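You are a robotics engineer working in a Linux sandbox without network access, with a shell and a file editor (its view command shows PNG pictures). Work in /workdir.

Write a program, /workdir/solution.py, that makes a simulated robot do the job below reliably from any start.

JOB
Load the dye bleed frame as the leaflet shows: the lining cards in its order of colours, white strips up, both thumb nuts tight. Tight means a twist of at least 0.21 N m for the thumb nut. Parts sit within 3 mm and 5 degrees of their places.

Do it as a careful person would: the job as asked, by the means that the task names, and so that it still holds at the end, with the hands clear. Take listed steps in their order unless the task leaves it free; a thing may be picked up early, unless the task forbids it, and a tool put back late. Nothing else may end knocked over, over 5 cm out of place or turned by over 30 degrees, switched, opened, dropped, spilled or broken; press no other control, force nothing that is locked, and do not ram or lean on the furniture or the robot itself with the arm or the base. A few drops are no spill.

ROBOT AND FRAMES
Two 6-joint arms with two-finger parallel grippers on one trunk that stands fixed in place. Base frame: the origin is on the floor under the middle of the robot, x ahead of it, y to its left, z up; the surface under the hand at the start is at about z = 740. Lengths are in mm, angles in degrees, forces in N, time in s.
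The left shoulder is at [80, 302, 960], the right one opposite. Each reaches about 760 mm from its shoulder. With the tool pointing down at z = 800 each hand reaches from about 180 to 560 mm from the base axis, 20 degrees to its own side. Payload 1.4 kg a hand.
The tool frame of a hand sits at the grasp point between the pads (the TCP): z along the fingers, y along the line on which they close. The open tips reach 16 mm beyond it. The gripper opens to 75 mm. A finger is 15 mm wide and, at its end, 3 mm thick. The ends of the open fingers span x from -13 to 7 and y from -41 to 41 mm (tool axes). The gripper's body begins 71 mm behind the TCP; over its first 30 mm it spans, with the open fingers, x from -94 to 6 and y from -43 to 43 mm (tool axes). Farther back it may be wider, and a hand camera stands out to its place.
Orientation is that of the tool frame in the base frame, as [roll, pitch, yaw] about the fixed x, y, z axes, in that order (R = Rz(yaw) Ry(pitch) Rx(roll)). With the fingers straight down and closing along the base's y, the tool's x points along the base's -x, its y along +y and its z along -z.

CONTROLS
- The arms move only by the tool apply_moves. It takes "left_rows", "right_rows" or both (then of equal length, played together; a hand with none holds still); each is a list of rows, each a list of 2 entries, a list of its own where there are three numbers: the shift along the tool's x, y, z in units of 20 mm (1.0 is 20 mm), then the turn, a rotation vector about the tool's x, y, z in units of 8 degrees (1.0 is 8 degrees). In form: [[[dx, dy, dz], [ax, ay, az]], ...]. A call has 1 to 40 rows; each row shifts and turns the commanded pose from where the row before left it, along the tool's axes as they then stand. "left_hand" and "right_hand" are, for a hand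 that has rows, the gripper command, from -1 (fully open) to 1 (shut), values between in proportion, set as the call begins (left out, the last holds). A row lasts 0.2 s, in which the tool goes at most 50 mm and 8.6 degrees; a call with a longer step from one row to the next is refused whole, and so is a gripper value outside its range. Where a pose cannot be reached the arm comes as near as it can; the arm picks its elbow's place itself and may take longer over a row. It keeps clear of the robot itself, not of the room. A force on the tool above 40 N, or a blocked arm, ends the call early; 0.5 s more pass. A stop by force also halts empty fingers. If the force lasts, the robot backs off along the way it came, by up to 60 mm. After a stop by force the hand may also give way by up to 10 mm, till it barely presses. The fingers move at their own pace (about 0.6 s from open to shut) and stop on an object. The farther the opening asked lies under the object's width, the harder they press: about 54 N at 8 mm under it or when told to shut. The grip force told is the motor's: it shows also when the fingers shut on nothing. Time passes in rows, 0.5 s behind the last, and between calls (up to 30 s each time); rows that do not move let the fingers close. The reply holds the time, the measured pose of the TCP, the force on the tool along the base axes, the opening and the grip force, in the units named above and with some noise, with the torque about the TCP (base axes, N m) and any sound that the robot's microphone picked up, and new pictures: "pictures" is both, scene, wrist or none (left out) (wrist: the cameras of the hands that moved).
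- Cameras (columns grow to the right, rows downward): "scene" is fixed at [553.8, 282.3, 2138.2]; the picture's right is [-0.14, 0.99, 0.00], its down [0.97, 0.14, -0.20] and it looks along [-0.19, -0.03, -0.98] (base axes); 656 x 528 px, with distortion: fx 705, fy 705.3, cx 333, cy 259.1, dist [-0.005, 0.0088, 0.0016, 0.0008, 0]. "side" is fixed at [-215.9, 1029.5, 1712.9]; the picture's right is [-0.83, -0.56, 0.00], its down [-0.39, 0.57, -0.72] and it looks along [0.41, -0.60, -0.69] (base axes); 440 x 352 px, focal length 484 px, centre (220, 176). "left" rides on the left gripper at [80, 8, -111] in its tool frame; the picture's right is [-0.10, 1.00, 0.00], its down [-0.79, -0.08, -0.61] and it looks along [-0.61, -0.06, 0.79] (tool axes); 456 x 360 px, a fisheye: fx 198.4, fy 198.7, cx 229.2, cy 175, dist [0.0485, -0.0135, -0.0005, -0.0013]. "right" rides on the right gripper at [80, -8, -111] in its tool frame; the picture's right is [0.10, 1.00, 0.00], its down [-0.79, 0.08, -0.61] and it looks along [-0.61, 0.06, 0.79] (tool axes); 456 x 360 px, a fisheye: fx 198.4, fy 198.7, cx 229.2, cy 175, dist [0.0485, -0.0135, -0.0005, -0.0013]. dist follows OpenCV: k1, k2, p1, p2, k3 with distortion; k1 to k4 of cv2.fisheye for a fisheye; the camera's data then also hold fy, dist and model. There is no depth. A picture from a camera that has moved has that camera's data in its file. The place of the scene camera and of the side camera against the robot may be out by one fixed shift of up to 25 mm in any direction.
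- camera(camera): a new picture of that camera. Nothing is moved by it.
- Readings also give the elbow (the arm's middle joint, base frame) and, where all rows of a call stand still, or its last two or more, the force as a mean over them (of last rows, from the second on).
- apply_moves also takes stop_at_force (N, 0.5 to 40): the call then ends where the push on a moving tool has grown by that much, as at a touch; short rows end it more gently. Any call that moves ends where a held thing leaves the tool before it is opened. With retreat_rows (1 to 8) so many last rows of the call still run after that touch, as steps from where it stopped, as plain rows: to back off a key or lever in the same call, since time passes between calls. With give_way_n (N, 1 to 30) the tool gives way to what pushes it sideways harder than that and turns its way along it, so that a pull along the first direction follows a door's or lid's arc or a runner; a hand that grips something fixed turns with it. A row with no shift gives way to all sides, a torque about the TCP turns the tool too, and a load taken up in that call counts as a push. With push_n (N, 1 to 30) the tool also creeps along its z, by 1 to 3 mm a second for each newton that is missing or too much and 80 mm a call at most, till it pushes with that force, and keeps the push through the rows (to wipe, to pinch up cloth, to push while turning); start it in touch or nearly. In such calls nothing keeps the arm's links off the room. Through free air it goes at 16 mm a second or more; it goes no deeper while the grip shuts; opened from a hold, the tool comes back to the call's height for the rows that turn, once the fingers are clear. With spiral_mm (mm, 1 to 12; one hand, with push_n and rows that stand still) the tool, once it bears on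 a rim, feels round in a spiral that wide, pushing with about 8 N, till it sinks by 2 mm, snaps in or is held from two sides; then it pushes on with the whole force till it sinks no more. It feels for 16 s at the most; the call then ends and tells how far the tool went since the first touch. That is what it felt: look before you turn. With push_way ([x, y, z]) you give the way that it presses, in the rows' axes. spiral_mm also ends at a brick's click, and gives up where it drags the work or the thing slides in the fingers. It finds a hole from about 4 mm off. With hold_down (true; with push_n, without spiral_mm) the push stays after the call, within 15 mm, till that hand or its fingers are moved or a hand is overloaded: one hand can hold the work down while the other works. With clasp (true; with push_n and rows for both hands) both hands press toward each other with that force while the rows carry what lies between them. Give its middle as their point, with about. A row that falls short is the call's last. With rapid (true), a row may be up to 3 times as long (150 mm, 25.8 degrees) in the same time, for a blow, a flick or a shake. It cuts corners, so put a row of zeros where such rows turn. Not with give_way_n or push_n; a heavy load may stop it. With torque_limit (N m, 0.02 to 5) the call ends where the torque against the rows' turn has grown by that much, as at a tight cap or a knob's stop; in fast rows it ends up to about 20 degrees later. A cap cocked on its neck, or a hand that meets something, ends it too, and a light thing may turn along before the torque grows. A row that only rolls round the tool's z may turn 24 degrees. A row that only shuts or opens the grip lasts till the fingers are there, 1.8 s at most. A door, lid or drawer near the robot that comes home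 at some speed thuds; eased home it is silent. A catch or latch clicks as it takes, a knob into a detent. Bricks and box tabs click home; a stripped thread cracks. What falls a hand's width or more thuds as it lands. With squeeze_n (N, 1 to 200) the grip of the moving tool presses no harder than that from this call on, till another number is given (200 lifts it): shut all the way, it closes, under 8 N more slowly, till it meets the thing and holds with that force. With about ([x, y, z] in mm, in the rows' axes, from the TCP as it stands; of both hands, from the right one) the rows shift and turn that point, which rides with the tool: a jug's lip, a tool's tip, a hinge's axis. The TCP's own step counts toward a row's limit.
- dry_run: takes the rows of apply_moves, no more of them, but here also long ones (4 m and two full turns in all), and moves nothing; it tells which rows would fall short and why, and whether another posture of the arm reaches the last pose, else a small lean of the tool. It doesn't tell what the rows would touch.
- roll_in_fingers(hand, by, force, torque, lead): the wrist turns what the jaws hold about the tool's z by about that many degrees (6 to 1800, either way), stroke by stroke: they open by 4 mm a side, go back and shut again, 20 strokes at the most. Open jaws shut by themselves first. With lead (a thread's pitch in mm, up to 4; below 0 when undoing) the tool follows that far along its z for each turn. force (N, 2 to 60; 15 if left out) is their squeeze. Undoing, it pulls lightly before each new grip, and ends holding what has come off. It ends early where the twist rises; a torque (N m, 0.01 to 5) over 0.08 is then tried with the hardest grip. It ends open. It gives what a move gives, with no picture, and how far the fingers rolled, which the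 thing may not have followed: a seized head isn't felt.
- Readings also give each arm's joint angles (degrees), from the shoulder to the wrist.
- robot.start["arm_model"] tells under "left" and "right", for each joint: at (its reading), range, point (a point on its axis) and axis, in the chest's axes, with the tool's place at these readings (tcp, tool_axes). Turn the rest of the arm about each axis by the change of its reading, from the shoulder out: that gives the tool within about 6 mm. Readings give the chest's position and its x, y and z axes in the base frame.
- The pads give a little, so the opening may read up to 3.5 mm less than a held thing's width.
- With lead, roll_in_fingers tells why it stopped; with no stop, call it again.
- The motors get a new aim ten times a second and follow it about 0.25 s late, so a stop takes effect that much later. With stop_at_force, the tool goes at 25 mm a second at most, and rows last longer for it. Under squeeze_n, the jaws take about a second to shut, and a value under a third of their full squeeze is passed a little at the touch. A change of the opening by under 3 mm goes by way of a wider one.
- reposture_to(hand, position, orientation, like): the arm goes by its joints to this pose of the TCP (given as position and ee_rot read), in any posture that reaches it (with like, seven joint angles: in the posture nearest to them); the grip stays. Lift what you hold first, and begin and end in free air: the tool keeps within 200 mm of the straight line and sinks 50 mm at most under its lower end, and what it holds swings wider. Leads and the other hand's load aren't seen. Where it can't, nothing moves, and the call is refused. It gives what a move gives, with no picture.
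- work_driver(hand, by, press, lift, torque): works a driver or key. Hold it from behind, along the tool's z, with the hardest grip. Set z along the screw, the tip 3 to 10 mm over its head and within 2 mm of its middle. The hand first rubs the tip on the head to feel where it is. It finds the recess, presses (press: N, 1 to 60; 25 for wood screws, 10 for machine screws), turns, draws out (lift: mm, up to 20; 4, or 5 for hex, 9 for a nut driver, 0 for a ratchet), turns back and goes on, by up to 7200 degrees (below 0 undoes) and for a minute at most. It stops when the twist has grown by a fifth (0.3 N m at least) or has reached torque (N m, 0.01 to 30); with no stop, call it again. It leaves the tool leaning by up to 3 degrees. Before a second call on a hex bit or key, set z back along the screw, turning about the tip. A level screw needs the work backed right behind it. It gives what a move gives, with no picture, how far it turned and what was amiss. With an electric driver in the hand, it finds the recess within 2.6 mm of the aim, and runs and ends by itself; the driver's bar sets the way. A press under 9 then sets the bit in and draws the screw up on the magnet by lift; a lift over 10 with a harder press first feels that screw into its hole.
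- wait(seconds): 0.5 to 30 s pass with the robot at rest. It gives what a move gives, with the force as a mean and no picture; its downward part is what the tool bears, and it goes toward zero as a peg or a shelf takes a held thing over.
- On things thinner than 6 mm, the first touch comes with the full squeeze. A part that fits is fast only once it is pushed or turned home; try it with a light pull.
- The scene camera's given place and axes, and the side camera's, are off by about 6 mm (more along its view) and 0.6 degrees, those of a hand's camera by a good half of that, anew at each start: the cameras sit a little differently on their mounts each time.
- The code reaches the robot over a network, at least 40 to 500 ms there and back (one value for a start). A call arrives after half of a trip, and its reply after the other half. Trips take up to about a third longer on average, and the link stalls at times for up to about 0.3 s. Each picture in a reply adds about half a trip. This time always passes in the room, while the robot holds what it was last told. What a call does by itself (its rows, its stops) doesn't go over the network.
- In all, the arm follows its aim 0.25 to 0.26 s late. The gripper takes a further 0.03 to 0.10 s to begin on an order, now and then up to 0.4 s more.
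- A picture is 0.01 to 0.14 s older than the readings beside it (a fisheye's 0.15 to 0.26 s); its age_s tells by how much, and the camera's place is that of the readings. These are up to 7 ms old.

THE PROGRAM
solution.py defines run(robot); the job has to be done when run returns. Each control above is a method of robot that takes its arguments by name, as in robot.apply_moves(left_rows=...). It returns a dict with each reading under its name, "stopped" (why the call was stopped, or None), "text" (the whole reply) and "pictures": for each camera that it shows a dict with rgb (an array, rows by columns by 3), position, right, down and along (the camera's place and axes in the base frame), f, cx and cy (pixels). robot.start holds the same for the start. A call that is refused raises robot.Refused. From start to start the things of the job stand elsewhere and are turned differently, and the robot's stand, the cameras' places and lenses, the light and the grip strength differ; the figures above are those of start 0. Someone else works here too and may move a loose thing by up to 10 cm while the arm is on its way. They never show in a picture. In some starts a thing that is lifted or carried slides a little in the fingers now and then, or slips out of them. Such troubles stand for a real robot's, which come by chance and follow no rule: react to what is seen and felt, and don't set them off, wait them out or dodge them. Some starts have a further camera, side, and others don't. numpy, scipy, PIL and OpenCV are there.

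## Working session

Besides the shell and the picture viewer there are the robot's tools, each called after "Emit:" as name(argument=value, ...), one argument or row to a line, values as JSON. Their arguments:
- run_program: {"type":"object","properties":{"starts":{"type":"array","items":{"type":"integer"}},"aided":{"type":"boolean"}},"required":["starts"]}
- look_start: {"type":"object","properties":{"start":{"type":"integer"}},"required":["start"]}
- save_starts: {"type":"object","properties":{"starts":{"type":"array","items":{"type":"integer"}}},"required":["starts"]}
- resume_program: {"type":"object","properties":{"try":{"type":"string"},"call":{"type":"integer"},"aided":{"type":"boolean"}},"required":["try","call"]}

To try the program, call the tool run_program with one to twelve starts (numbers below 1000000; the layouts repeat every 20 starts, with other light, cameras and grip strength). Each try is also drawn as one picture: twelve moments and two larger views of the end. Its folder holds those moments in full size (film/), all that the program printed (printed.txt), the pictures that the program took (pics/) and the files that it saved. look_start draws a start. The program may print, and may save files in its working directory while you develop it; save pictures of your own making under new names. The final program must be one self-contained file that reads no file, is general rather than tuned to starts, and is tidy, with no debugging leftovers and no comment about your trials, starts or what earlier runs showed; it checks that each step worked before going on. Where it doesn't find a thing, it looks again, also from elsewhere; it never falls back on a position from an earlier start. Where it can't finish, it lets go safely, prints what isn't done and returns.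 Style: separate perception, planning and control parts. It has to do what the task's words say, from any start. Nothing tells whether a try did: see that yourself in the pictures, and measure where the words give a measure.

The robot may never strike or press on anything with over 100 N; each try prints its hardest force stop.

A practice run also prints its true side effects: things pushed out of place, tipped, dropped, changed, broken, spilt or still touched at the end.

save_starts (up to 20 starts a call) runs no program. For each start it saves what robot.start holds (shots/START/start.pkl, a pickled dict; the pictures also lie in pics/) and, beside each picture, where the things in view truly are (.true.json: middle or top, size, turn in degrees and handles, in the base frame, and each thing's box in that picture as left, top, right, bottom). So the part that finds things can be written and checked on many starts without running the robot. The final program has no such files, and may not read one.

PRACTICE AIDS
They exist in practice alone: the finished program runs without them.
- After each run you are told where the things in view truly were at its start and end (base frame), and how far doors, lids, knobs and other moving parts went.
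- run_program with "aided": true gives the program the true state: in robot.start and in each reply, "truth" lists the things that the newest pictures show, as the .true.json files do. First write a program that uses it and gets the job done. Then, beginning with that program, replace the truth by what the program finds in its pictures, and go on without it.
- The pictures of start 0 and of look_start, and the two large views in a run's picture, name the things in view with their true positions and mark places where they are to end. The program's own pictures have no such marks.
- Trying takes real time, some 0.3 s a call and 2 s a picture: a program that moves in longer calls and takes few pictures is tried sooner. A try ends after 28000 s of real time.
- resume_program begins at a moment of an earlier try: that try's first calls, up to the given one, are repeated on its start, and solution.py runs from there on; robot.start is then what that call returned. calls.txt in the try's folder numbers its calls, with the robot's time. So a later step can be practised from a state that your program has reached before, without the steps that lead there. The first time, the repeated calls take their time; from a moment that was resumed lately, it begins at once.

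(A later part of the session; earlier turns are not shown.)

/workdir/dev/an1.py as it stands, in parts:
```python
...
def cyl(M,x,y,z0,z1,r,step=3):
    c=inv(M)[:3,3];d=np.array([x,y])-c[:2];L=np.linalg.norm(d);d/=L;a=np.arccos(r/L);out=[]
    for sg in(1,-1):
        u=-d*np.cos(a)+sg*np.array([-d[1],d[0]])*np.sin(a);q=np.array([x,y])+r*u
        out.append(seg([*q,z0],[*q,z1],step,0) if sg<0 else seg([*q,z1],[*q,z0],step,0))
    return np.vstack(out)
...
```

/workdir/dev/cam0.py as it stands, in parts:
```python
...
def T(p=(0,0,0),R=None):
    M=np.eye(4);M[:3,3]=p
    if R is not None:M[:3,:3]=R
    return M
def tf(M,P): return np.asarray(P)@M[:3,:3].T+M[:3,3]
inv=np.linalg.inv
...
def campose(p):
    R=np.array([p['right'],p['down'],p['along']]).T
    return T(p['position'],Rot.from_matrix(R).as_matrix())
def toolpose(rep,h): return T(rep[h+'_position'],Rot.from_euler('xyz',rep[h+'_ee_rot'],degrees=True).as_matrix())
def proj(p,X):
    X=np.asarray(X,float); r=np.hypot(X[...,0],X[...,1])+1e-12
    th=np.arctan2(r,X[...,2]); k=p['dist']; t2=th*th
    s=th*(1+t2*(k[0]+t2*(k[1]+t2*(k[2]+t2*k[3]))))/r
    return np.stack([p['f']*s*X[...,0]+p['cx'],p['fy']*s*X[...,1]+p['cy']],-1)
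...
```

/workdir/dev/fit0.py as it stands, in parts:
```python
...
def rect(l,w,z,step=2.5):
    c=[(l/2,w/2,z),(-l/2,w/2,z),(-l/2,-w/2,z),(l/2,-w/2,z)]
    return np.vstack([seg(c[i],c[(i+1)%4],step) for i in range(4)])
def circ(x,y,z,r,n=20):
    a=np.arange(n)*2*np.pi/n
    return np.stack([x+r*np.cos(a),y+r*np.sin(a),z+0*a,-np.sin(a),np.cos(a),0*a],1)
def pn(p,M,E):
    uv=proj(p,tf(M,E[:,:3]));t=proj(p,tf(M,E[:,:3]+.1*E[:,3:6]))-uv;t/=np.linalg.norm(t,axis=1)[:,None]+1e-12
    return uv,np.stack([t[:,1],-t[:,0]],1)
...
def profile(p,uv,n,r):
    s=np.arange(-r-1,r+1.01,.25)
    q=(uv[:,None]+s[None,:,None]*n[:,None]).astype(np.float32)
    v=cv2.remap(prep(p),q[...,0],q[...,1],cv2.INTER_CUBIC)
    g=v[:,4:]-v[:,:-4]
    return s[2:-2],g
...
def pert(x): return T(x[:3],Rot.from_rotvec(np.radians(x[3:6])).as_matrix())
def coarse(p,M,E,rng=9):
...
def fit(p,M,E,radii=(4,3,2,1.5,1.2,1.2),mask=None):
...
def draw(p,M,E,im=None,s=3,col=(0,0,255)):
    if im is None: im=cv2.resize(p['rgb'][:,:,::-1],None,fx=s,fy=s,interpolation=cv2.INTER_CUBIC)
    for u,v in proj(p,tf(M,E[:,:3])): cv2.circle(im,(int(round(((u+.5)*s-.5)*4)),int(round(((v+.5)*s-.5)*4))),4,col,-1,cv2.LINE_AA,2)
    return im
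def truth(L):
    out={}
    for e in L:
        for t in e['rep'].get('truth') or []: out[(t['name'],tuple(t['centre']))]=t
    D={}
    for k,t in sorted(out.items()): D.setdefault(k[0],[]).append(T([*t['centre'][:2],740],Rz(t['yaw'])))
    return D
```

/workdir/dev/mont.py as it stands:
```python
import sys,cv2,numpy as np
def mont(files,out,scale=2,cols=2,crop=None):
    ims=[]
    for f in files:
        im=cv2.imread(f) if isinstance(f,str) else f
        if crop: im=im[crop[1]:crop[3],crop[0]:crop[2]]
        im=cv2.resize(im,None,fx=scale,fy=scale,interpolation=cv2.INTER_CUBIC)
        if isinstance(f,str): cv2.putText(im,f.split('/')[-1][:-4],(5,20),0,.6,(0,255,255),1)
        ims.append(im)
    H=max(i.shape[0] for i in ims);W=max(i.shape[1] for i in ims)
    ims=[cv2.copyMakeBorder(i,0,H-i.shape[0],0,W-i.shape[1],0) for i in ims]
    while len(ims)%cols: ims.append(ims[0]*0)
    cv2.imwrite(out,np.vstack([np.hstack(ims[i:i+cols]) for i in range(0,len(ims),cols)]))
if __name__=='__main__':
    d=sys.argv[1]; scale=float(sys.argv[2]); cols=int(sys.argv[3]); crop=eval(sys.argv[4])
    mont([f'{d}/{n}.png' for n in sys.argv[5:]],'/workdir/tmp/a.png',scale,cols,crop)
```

View /workdir/tmp/a.png

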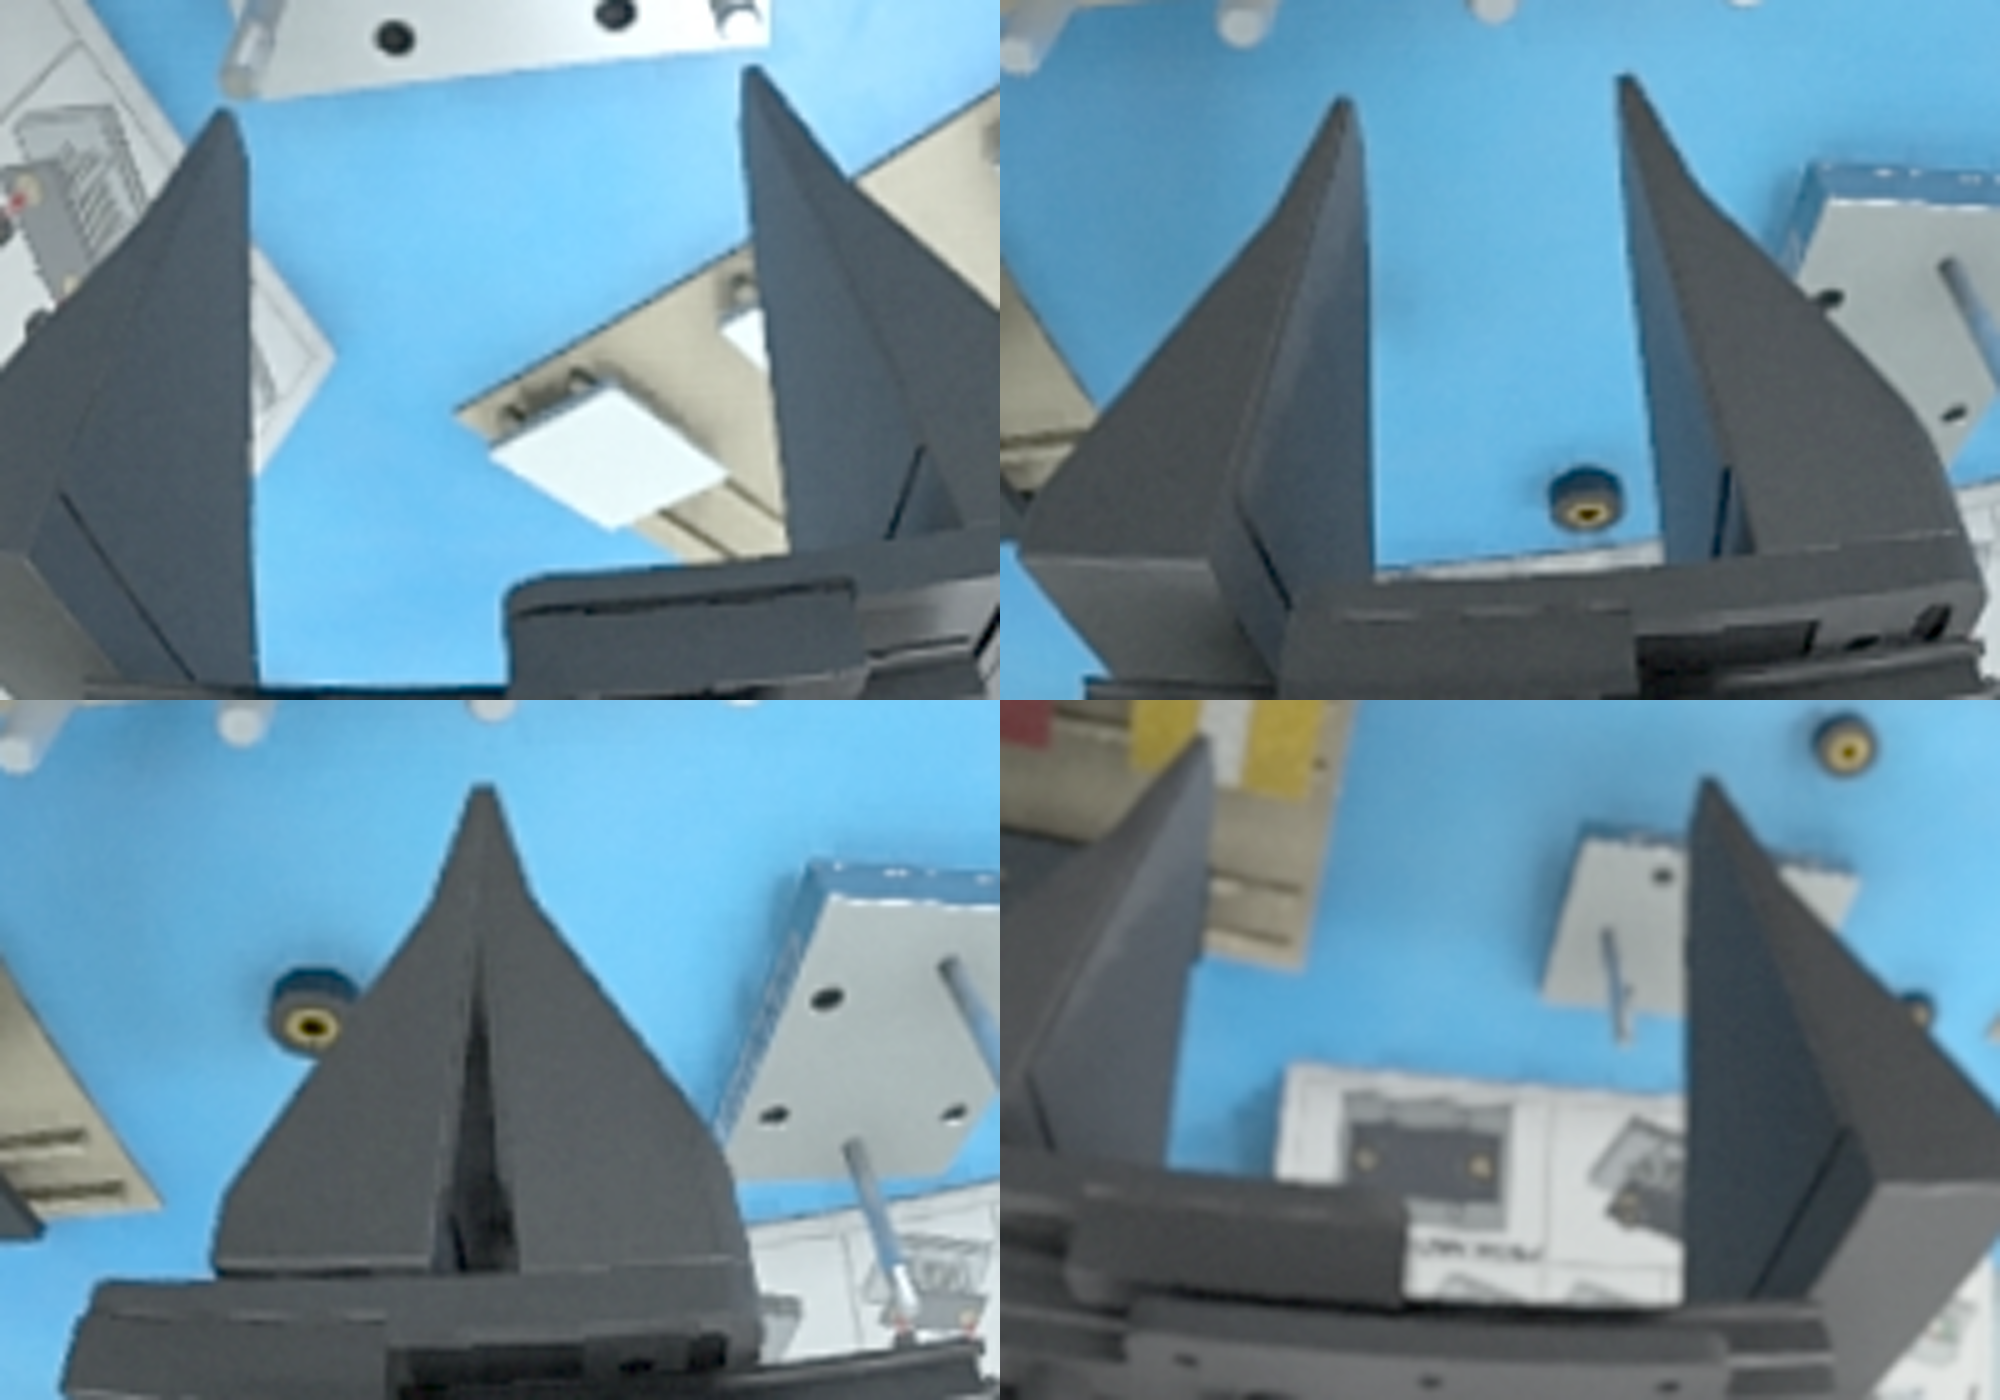

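```bash
cd /workdir && cat > dev/an3.py <<'E'
import pickle,sys
sys.path.insert(0,'/workdir/dev')
from fit0 import *
import fit0
from mont import mont
from scipy.sparse import lil_matrix
def prep(p):
    if 'img' not in p: p['img']=cv2.GaussianBlur(255*(p['rgb'].astype(np.float32)/255)**2.2,(0,0),.6)
    return p['img']
fit0.prep=prep
S0=np.array([[6.5,19,-52],[6.5,6.5,-8],[6.5,2,16],[6.5,0,16],[-3,0,16],[-24,.5,-10],[-45,2,-33]],float)
N=[16,10,2,3,10,10]
def fE(S,w,closed=False):
    out=[]
    for s in(1,-1):
        V=S*[1,s,1]+[0,s*w/2,0]
        for i,n in enumerate(N):
            if closed and i>2: continue
            u=((np.arange(n)+.5)/n)[:,None]; u=.5+(u-.5)*(.5 if n<4 else .9)
            t=V[i+1]-V[i];out.append(np.c_[V[i]+u*t,np.tile(s*t/np.linalg.norm(t),(n,1))])
    return np.vstack(out)
def nominal(h):
    X=T([80.5,7.9,-111.5],Rot.from_rotvec(np.radians([-28.44,-31.39,91.77])).as_matrix())
    if h=='right': X=np.diag([1,-1,1,1.])@X@np.diag([-1,1,1,1.])
    return X
def findpol(p,uv,n,r,sg):
    s,g=profile(p,uv,n,r);m=np.maximum(sg*g.sum(2),0);k=(m*np.exp(-.5*(s/r)**2)).argmax(1);i=np.arange(len(uv))
    w=np.zeros(len(uv));o=np.zeros(len(uv))
    for d in range(-4,5):
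        kk=np.clip(k+d,0,len(s)-1);ww=np.maximum(m[i,kk]-.7*m[i,k],0);w+=ww;o+=ww*s[kk]
    return o/(w+1e-9),m[i,k]>15
if __name__=='__main__':
    V=[];X=[]
    for i in range(40):
        s=pickle.load(open(f'shots/{i}/start.pkl','rb'))
        for h in('left','right'):
            if i==0: print(h,inv(nominal(h))@inv(toolpose(s,h))@campose(s['pictures'][h]))
            V.append((s['pictures'][h],len(X),75.,h));X.append(nominal(h))
    L=pickle.load(open('runs/003_start0/log.pkl','rb'))
    for e in L:
        if e['tag'].startswith('above pins '): V.append((e['rep']['pictures']['left'],0,e['rep']['left_grip_width'],'left'))
    p=V[0][0];uv,n=pn(p,inv(X[0]),fE(S0,75));print(uv[0],n[0])
    sg=1 if n[0,0]>0 else -1
    # coarse
    for p,k,w,h in V[:80]:
        img=cv2.GaussianBlur(p['rgb'].astype(np.float32).sum(2),(0,0),1.5);best=(-1e9,None)
        uv,n=pn(p,inv(X[k]),fE(S0,w))
        for dx in range(-12,13):
            for dy in range(-12,13):
                q=(uv+[dx,dy]).astype(np.float32);a=q+(sg*2*n).astype(np.float32);b=q-(sg*2*n).astype(np.float32)
                d=cv2.remap(img,a[None,:,0],a[None,:,1],1)-cv2.remap(img,b[None,:,0],b[None,:,1],1)
                sc=np.tanh(d/100).sum()
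                if sc>best[0]:best=(sc,(dx,dy))
        X[k]=X[k]@T([-best[1][0]*.65,-best[1][1]*.65,0])
    x=np.r_[S0.ravel(),np.concatenate([np.r_[(inv(nominal(V[k][3]))@X[k])[:3,3],0,0,0] for k in range(80)])]
    X0=[nominal(V[k][3]) for k in range(80)]
    sS=np.array([[1,5,.01],[1,5,5],[2,2,2],[2,.1,2],[4,.1,2],[6,2,.01],[6,2,.01]]).ravel()
    for r in(5,4,3,2,1.5,1.2):
        S=x[:21].reshape(7,3);obs=[]
        for p,k,w,h in V:
            uv,n=pn(p,inv(X0[k]@pert(x[21+6*k:27+6*k])),fE(S,w,w<10));o,ok=findpol(p,uv,n,r,sg);obs.append((uv+o[:,None]*n,n,ok))
        def f(x):
            S=x[:21].reshape(7,3)
            return np.concatenate([(((proj(p,tf(inv(X0[k]@pert(x[21+6*k:27+6*k])),fE(S,w,w<10)[:,:3]))-tg)*n).sum(1))[ok]*(1 if w>70 else 3) for (p,k,w,h),(tg,n,ok) in zip(V,obs)]+[.2*(x[:21]-S0.ravel())/sS,.3*x[21:]/np.tile([2.5,2.5,2.5,.4,.4,.4],80),[(x[6]-x[9])*3,(x[8]-x[11])*3,(x[14]-x[11])*3]])
        J=lil_matrix((len(f(x)),len(x)));a=0
        for (p,k,w,h),(tg,n,ok) in zip(V,obs): J[a:a+ok.sum(),:21]=1;J[a:a+ok.sum(),21+6*k:27+6*k]=1;a+=ok.sum()
        for j in range(len(x)):J[a+j,j]=1
        J[-3:,:21]=1
        res=least_squares(f,x,jac_sparsity=J,loss='soft_l1',f_scale=r/4,max_nfev=12,x_scale='jac');x=res.x
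        print(r,np.median(abs(res.fun[:a])),x[:21].reshape(7,3).round(2).tolist())
    m=x[21:].reshape(-1,6);print(m[::2].mean(0),m[1::2].mean(0),m.std(0));print(m[[0,1,20,21,4,5]])
    S=x[:21].reshape(7,3)
    mont([draw(p,inv(X0[k]@pert(x[21+6*k:27+6*k])),fE(S,w,w<10),s=4)[135*4:275*4,120*4:340*4] for p,k,w,h in [V[0],V[5],V[-1],V[-2]]],'tmp/a.png',1,2)
E
time python3 dev/an3.py
```

```text
left [[ 1.   -0.   -0.   -1.01]
 [ 0.    1.   -0.    0.37]
 [ 0.    0.    1.    0.55]
 [ 0.    0.    0.    1.  ]]
right [[ 1.   -0.   -0.    0.06]
 [ 0.    1.   -0.   -0.24]
 [ 0.    0.    1.    0.55]
 [ 0.    0.    0.    1.  ]]
[336.15 206.41] [-0.75  0.66]
5 0.1584620131820389 [[8.52, 20.84, -52.0], [8.06, 7.72, -21.04], [7.17, 2.13, 12.55], [6.88, -0.31, 12.85], [-4.27, -0.51, 13.21], [-24.58, -0.13, -9.99], [-45.94, 1.54, -33.0]]
4 0.13260113420783004 [[7.16, 22.58, -51.94], [7.94, 7.04, -17.05], [7.5, 1.84, 11.8], [7.13, -0.69, 11.92], [-4.6, -0.71, 12.13], [-23.91, -0.21, -9.99], [-45.99, 1.55, -33.0]]
3 0.10873929441166519 [[9.11, 19.93, -52.0], [8.41, 6.32, -17.5], [7.47, 2.09, 10.69], [6.85, -0.54, 10.88], [-4.81, -0.53, 11.12], [-22.94, -0.15, -10.0], [-43.68, 1.33, -33.0]]
2 0.09743970284669695 [[8.97, 20.05, -52.0], [8.5, 6.31, -17.82], [7.53, 2.13, 10.45], [6.8, -0.49, 10.67], [-4.82, -0.45, 11.01], [-22.32, -0.22, -10.0], [-43.44, 1.39, -33.0]]
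1.5 0.09282212066688474 [[9.05, 19.9, -52.0], [8.59, 6.32, -18.22], [7.59, 2.15, 10.14], [6.8, -0.46, 10.34], [-4.72, -0.41, 10.7], [-21.84, -0.24, -10.0], [-42.92, 1.37, -33.0]]
1.2 0.0904906793024091 [[9.06, 19.85, -52.0], [8.69, 6.32, -18.58], [7.68, 2.15, 9.81], [6.87, -0.46, 9.98], [-4.6, -0.39, 10.37], [-21.32, -0.28, -10.0], [-42.51, 1.36, -33.0]]
[-1.3   1.71 -2.97 -0.06  0.39  0.07] [ 0.8   1.75 -2.16 -0.11  0.02  0.02] [1.95 2.23 4.13 0.2  0.29 0.2 ]
[[ 0.22  0.81  1.03  0.04  0.53 -0.18]
 [ 1.31  4.36 -7.96 -0.09  0.06 -0.03]
 [ 1.89 -0.22 -0.32  0.05  0.09 -0.01]
 [-0.21  0.81 -4.5   0.04 -0.09  0.11]
 [-0.77 -0.88 -5.44  0.45  0.49  0.42]
 [ 0.6   2.78 -3.82 -0.2   0.14 -0.15]]
real	0m46.682s
user	0m46.396s
sys	0m0.384s
```

View /workdir/tmp/a.png

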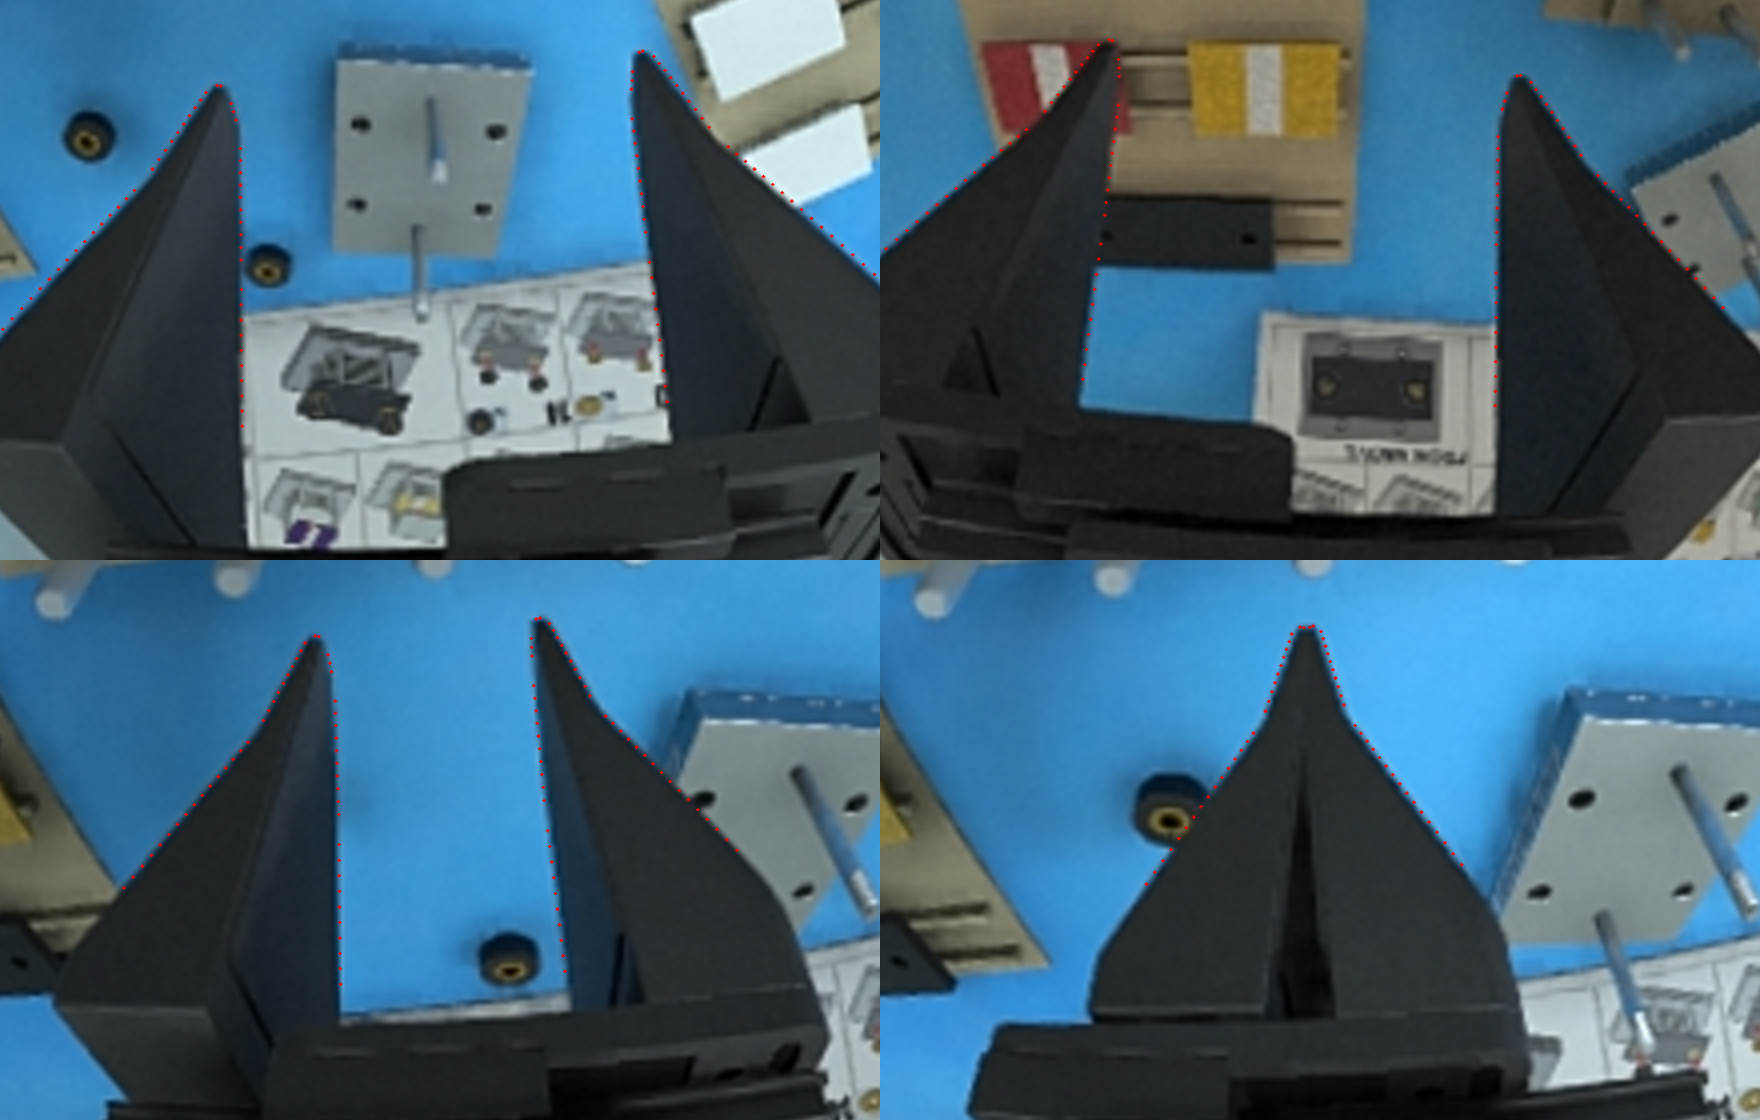

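```bash
cd /workdir && cat > dev/an4.py <<'E'
import pickle,sys
sys.path.insert(0,'/workdir/dev')
from an2 import *
import an3
from an3 import nominal,fE,findpol
from mont import mont
S=np.array([[9.06,19.85,-52.0],[8.69,6.32,-18.58],[7.68,2.15,9.81],[6.87,-0.46,9.98],[-4.6,-0.39,10.37],[-21.32,-0.28,-10.0],[-42.51,1.36,-33.0]])+[-.2,0,3]
def gmask(p,h,w):
    m=np.zeros((360,456),np.uint8);X=inv(nominal(h))
    for s in(1,-1):
        V=np.vstack([[9,25,-75],S,[-70,2,-50],[-40,0,-75]])*[1,s,1]+[0,s*w/2,0]
        cv2.fillPoly(m,[proj(p,tf(X,V)).astype(np.int32)],1)
    m[240:]=1
    yy,xx=np.mgrid[:360,:456];m[np.hypot(xx-229,yy-175)>222]=1
    return cv2.dilate(m,np.ones((15,15),np.uint8))>0
def baseE(M): return np.vstack([rect(129.4,95.5,16)]+[circ(a*27,b*35,16,5.5) for a in(1,-1) for b in(1,-1)]+[cyl(M,a*43,0,21,70,4) for a in(1,-1)])
def sh(E,x,y): return E+[x,y,0,0,0,0]
platesE=np.vstack([sh(rect(76,58,18),x,y) for x,y in[(-55,-100),(55,-100),(-55,0),(55,0),(55,100)]]+[rect(210,270,4,5)])
cardsE=np.vstack([sh(rect(75,57,15),x,y) for x,y in[(-55,-100),(55,-100),(-55,0),(55,0)]]+[rect(210,270,4,5)])
def frames(D):
    P=D['acrylic plate'];c=np.array([q[:2,3] for q in P]);R=P[0][:2,:2]
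    O=P[0].copy();O[:2,3]=(c-np.array([[11,-20]])@R.T).mean(0)
    C=[D[c+' lining card'][0] for c in('red','yellow','green','purple')];c=np.array([q[:2,3] for q in C]);R=C[0][:2,:2]
    O2=C[0].copy();O2[:2,3]=(c-np.array([[0,-50]])@R.T).mean(0)
    return dict(base=D['frame base'][0],plates=O,cards=O2)
if __name__=='__main__':
  out={}
  for run in ['0','10','2']:
    L=pickle.load(open(f'runs/005_start{run}/log.pkl','rb'));F=frames(truth(L));V=[];ims=[];prev={}
    for e in L:
        k=e['tag'].split()[0];h=e['h'];q=np.array(e['rep'][h+'_joint angles']);dq=q-prev.get(h,q);prev[h]=q
        if k not in F or h not in e['rep']['pictures']: continue
        p=e['rep']['pictures'][h];M0=inv(campose(p))@F[k];mask=gmask(p,h,75)
        E=baseE if k=='base' else platesE if k=='plates' else cardsE
        E0=E(M0) if callable(E) else E
        uv=proj(p,tf(M0,E0[:,:3]));ok=(uv[:,1]>0)&(uv[:,1]<359)&(uv[:,0]>0)&(uv[:,0]<455);ok[ok]=~mask[uv[ok,1].astype(int),uv[ok,0].astype(int)]
        M=coarse(p,M0,E0[ok]);M,I=fit(p,M,E,mask=mask)
        V.append(dict(k=k,h=h,M=M,q=q,dq=dq,tool=toolpose(e['rep'],h),res=np.median(abs(I['res'])),n=I['ok'].sum()))
        if k!='base':ims.append(draw(p,M,I['E'][I['ok']],s=2)[:520])
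    out[run]=(V,F)
    if run=='10':mont(ims,'tmp/a.png',.55,4)
  pickle.dump(out,open('tmp/poses.pkl','wb'))
E
time python3 dev/an4.py
cat > dev/an5.py <<'E'
import pickle,sys
sys.path.insert(0,'/workdir/dev')
from an4 import *
PT=np.array([[60,300,919.1],[80,300,960],[80,300,1224],[325,300,1284],[399,300,1323.5],[434.3,300,1284]])
AX=np.array([[0,0,-1],[0,1,0],[0,1,0],[0,1,0],[0,0,1],[-1,0,0.]]);REF=np.array([0,0,90,0,90,0.])
T0=T([565.3,300,1240],np.array([[0,0,1],[0,1,0],[-1,0,0.]]))
def fk(h,q,joints=False):
    M=np.eye(4);sg=1 if h=='left' else -1;J=[]
    for j in range(6):
        p=PT[j]*[1,sg,1];a=AX[j]*(sg if j in(0,4,5) else 1);J.append((tf(M,p),M[:3,:3]@a))
        R=Rot.from_rotvec(a*np.radians(q[j]-REF[j])).as_matrix();M=M@T(p-R@p,R)
    t=T0.copy();t[1,3]*=sg
    return (M@t,J) if joints else M@t
def ik(h,Tt,q):
    def f(q):
        D=fk(h,q);return np.r_[D[:3,3]-Tt[:3,3],200*Rot.from_matrix(D[:3,:3]@Tt[:3,:3].T).as_rotvec()]
    return least_squares(f,q).x
def grav(h,q):
    M,J=fk(h,q,True);cm=[((J[1][0]+J[2][0])/2,1.3,1),((J[2][0]+J[3][0])/2,1.,2),(J[4][0],.4,3),(J[5][0],.4,4),(tf(M,[-40,0,-100]),.7,5)]
    return np.array([sum(np.cross(c-p,[0,0,-9.81*m])@a for c,m,l in cm if l>=j)/1000 for j,(p,a) in enumerate(J)])
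if __name__=='__main__':
  out=pickle.load(open('tmp/poses.pkl','rb'))
  for run,(V,F) in out.items():
    V=[v for v in V if v['h']=='left'];h='left'
    for v in V:
        q=np.delete(v['q'],2);v['q6']=ik(h,v['tool'],q);v['g']=grav(h,q);v['s']=np.tanh(np.delete(v['dq'],2)/.5)
    print('fk check',np.abs([v['q6']-np.delete(v['q'],2) for v in V]).max(0))
    for mode in range(4):
        def f(x,raw=False):
            r=[]
            for v in V:
                i=['base','plates','cards'].index(v['k']);o=x[12+3*i:15+3*i]
                O=F[v['k']]@pert([o[0],o[1],0,0,0,o[2]])
                q=v['q6']+x[:6]+(x[21:27]*v['g'] if mode&1 else 0)+(x[27:33]*v['s'] if mode&2 else 0)
                Tt=fk(h,q);Tm=O@inv(v['M'])@inv(nominal(h)@pert(x[6:12]))
                r.append(np.r_[Tm[:3,3]-Tt[:3,3],np.degrees(Rot.from_matrix(Tm[:3,:3]@Tt[:3,:3].T).as_rotvec())])
            r=np.array(r)
            return r if raw else np.r_[(r/[.7,.7,.7,.3,.3,.3]).ravel(),x/np.r_[[3]*6,3,3,3,.5,.5,.5,[.5,.5,.5]*3,[1]*6,[.5]*6]]
        res=least_squares(f,np.zeros(33),loss='soft_l1');x=res.x;r=f(x,True)
        print(run,mode,'rms',1.48*np.median(abs(r),0),'off',x[:6],'cam',x[6:12],'sag',x[21:27],'bl',x[27:33])
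E
python3 dev/an5.py
```

```text
fk check [0.07 0.07 0.11 0.16 0.06 0.1 ]
0 0 rms [0.66 0.91 0.54 0.43 0.12 0.21] off [ 1.03 -0.43  1.07 -0.98  2.33 -0.93] cam [ 1.87 -1.47  2.14  0.06  0.08 -0.04] sag [0. 0. 0. 0. 0. 0.] bl [0. 0. 0. 0. 0. 0.]
0 1 rms [0.61 1.04 0.49 0.26 0.1  0.21] off [ 1.04 -0.67  0.84 -0.65  2.32 -0.92] cam [ 1.86 -2.89  3.68 -0.13  0.11 -0.02] sag [-0.    0.01  0.01  0.3   1.91  0.  ] bl [0. 0. 0. 0. 0. 0.]
0 2 rms [0.48 0.46 0.49 0.32 0.12 0.11] off [ 1.1  -0.18  0.87 -0.98  2.32 -0.75] cam [ 2.09 -0.58  2.01 -0.    0.16  0.01] sag [-0. -0. -0. -0.  0. -0.] bl [-0.17 -0.06 -0.05 -0.06 -0.11 -0.1 ]
0 3 rms [0.44 0.46 0.51 0.25 0.13 0.13] off [ 1.11 -0.45  0.36 -0.7   2.31 -0.74] cam [ 2.08 -1.85  3.51 -0.15  0.18  0.02] sag [-0.    0.01  0.07  0.34  1.72 -0.  ] bl [-0.18 -0.05 -0.04 -0.06 -0.08 -0.09]
fk check [0.1  0.11 0.14 0.12 0.1  0.11]
10 0 rms [0.96 0.88 1.09 0.43 0.19 0.23] off [ 0.11  0.67 -0.78  0.98  0.41 -1.66] cam [ 2.66 -3.01  2.46  0.26 -0.02 -0.1 ] sag [0. 0. 0. 0. 0. 0.] bl [0. 0. 0. 0. 0. 0.]
10 1 rms [0.82 1.3  0.61 0.4  0.22 0.21] off [ 0.13  1.9  -2.34  1.14  0.39 -1.65] cam [ 2.69 -3.2   2.78  0.09  0.   -0.08] sag [ 0.   -0.1   0.24  0.23  1.19  0.  ] bl [0. 0. 0. 0. 0. 0.]
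10 2 rms [0.76 0.47 1.03 0.42 0.21 0.11] off [ 0.2   0.88 -0.62  0.64  0.39 -1.65] cam [ 2.49 -1.08  1.63  0.22 -0.   -0.08] sag [ 0. -0. -0. -0.  0. -0.] bl [-0.19 -0.08 -0.04 -0.01 -0.07 -0.04]
10 3 rms [0.74 0.51 0.58 0.39 0.22 0.1 ] off [ 0.22  2.04 -2.31  0.89  0.39 -1.6 ] cam [ 2.59 -1.79  2.61  0.04  0.02 -0.06] sag [ 0.   -0.11  0.27  0.29  1.5   0.  ] bl [-0.2  -0.03 -0.04 -0.03 -0.04 -0.04]
fk check [0.05 0.07 0.16 0.15 0.08 0.07]
2 0 rms [0.87 1.05 0.87 0.35 0.28 0.23] off [-0.93 -0.52  1.07 -1.29 -1.6   2.38] cam [-0.39 -3.39 -3.36  0.37  0.32  0.18] sag [0. 0. 0. 0. 0. 0.] bl [0. 0. 0. 0. 0. 0.]
2 1 rms [0.74 1.14 1.   0.36 0.31 0.23] off [-0.95 -2.68  0.59 -0.87 -1.61  2.26] cam [-0.45 -5.43 -1.35  0.23  0.31  0.2 ] sag [ 0.    0.2   0.04  0.39  1.03 -0.  ] bl [0. 0. 0. 0. 0. 0.]
2 2 rms [0.67 0.35 0.88 0.35 0.27 0.1 ] off [-0.86 -0.36  1.1  -1.45 -1.58  2.49] cam [-0.42 -2.14 -3.68  0.32  0.35  0.2 ] sag [-0.  0. -0. -0. -0. -0.] bl [-0.16 -0.03 -0.06 -0.08 -0.06 -0.04]
2 3 rms [0.55 0.47 0.93 0.33 0.24 0.11] off [-0.88 -3.23  0.59 -1.04 -1.62  2.34] cam [-0.44 -4.1  -1.78  0.21  0.36  0.22] sag [ 0.    0.28  0.05  0.34  0.95 -0.  ] bl [-0.16 -0.11 -0.   -0.05 -0.07 -0.04]
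real	1m17.109s
user	1m13.985s
sys	0m5.223s
```

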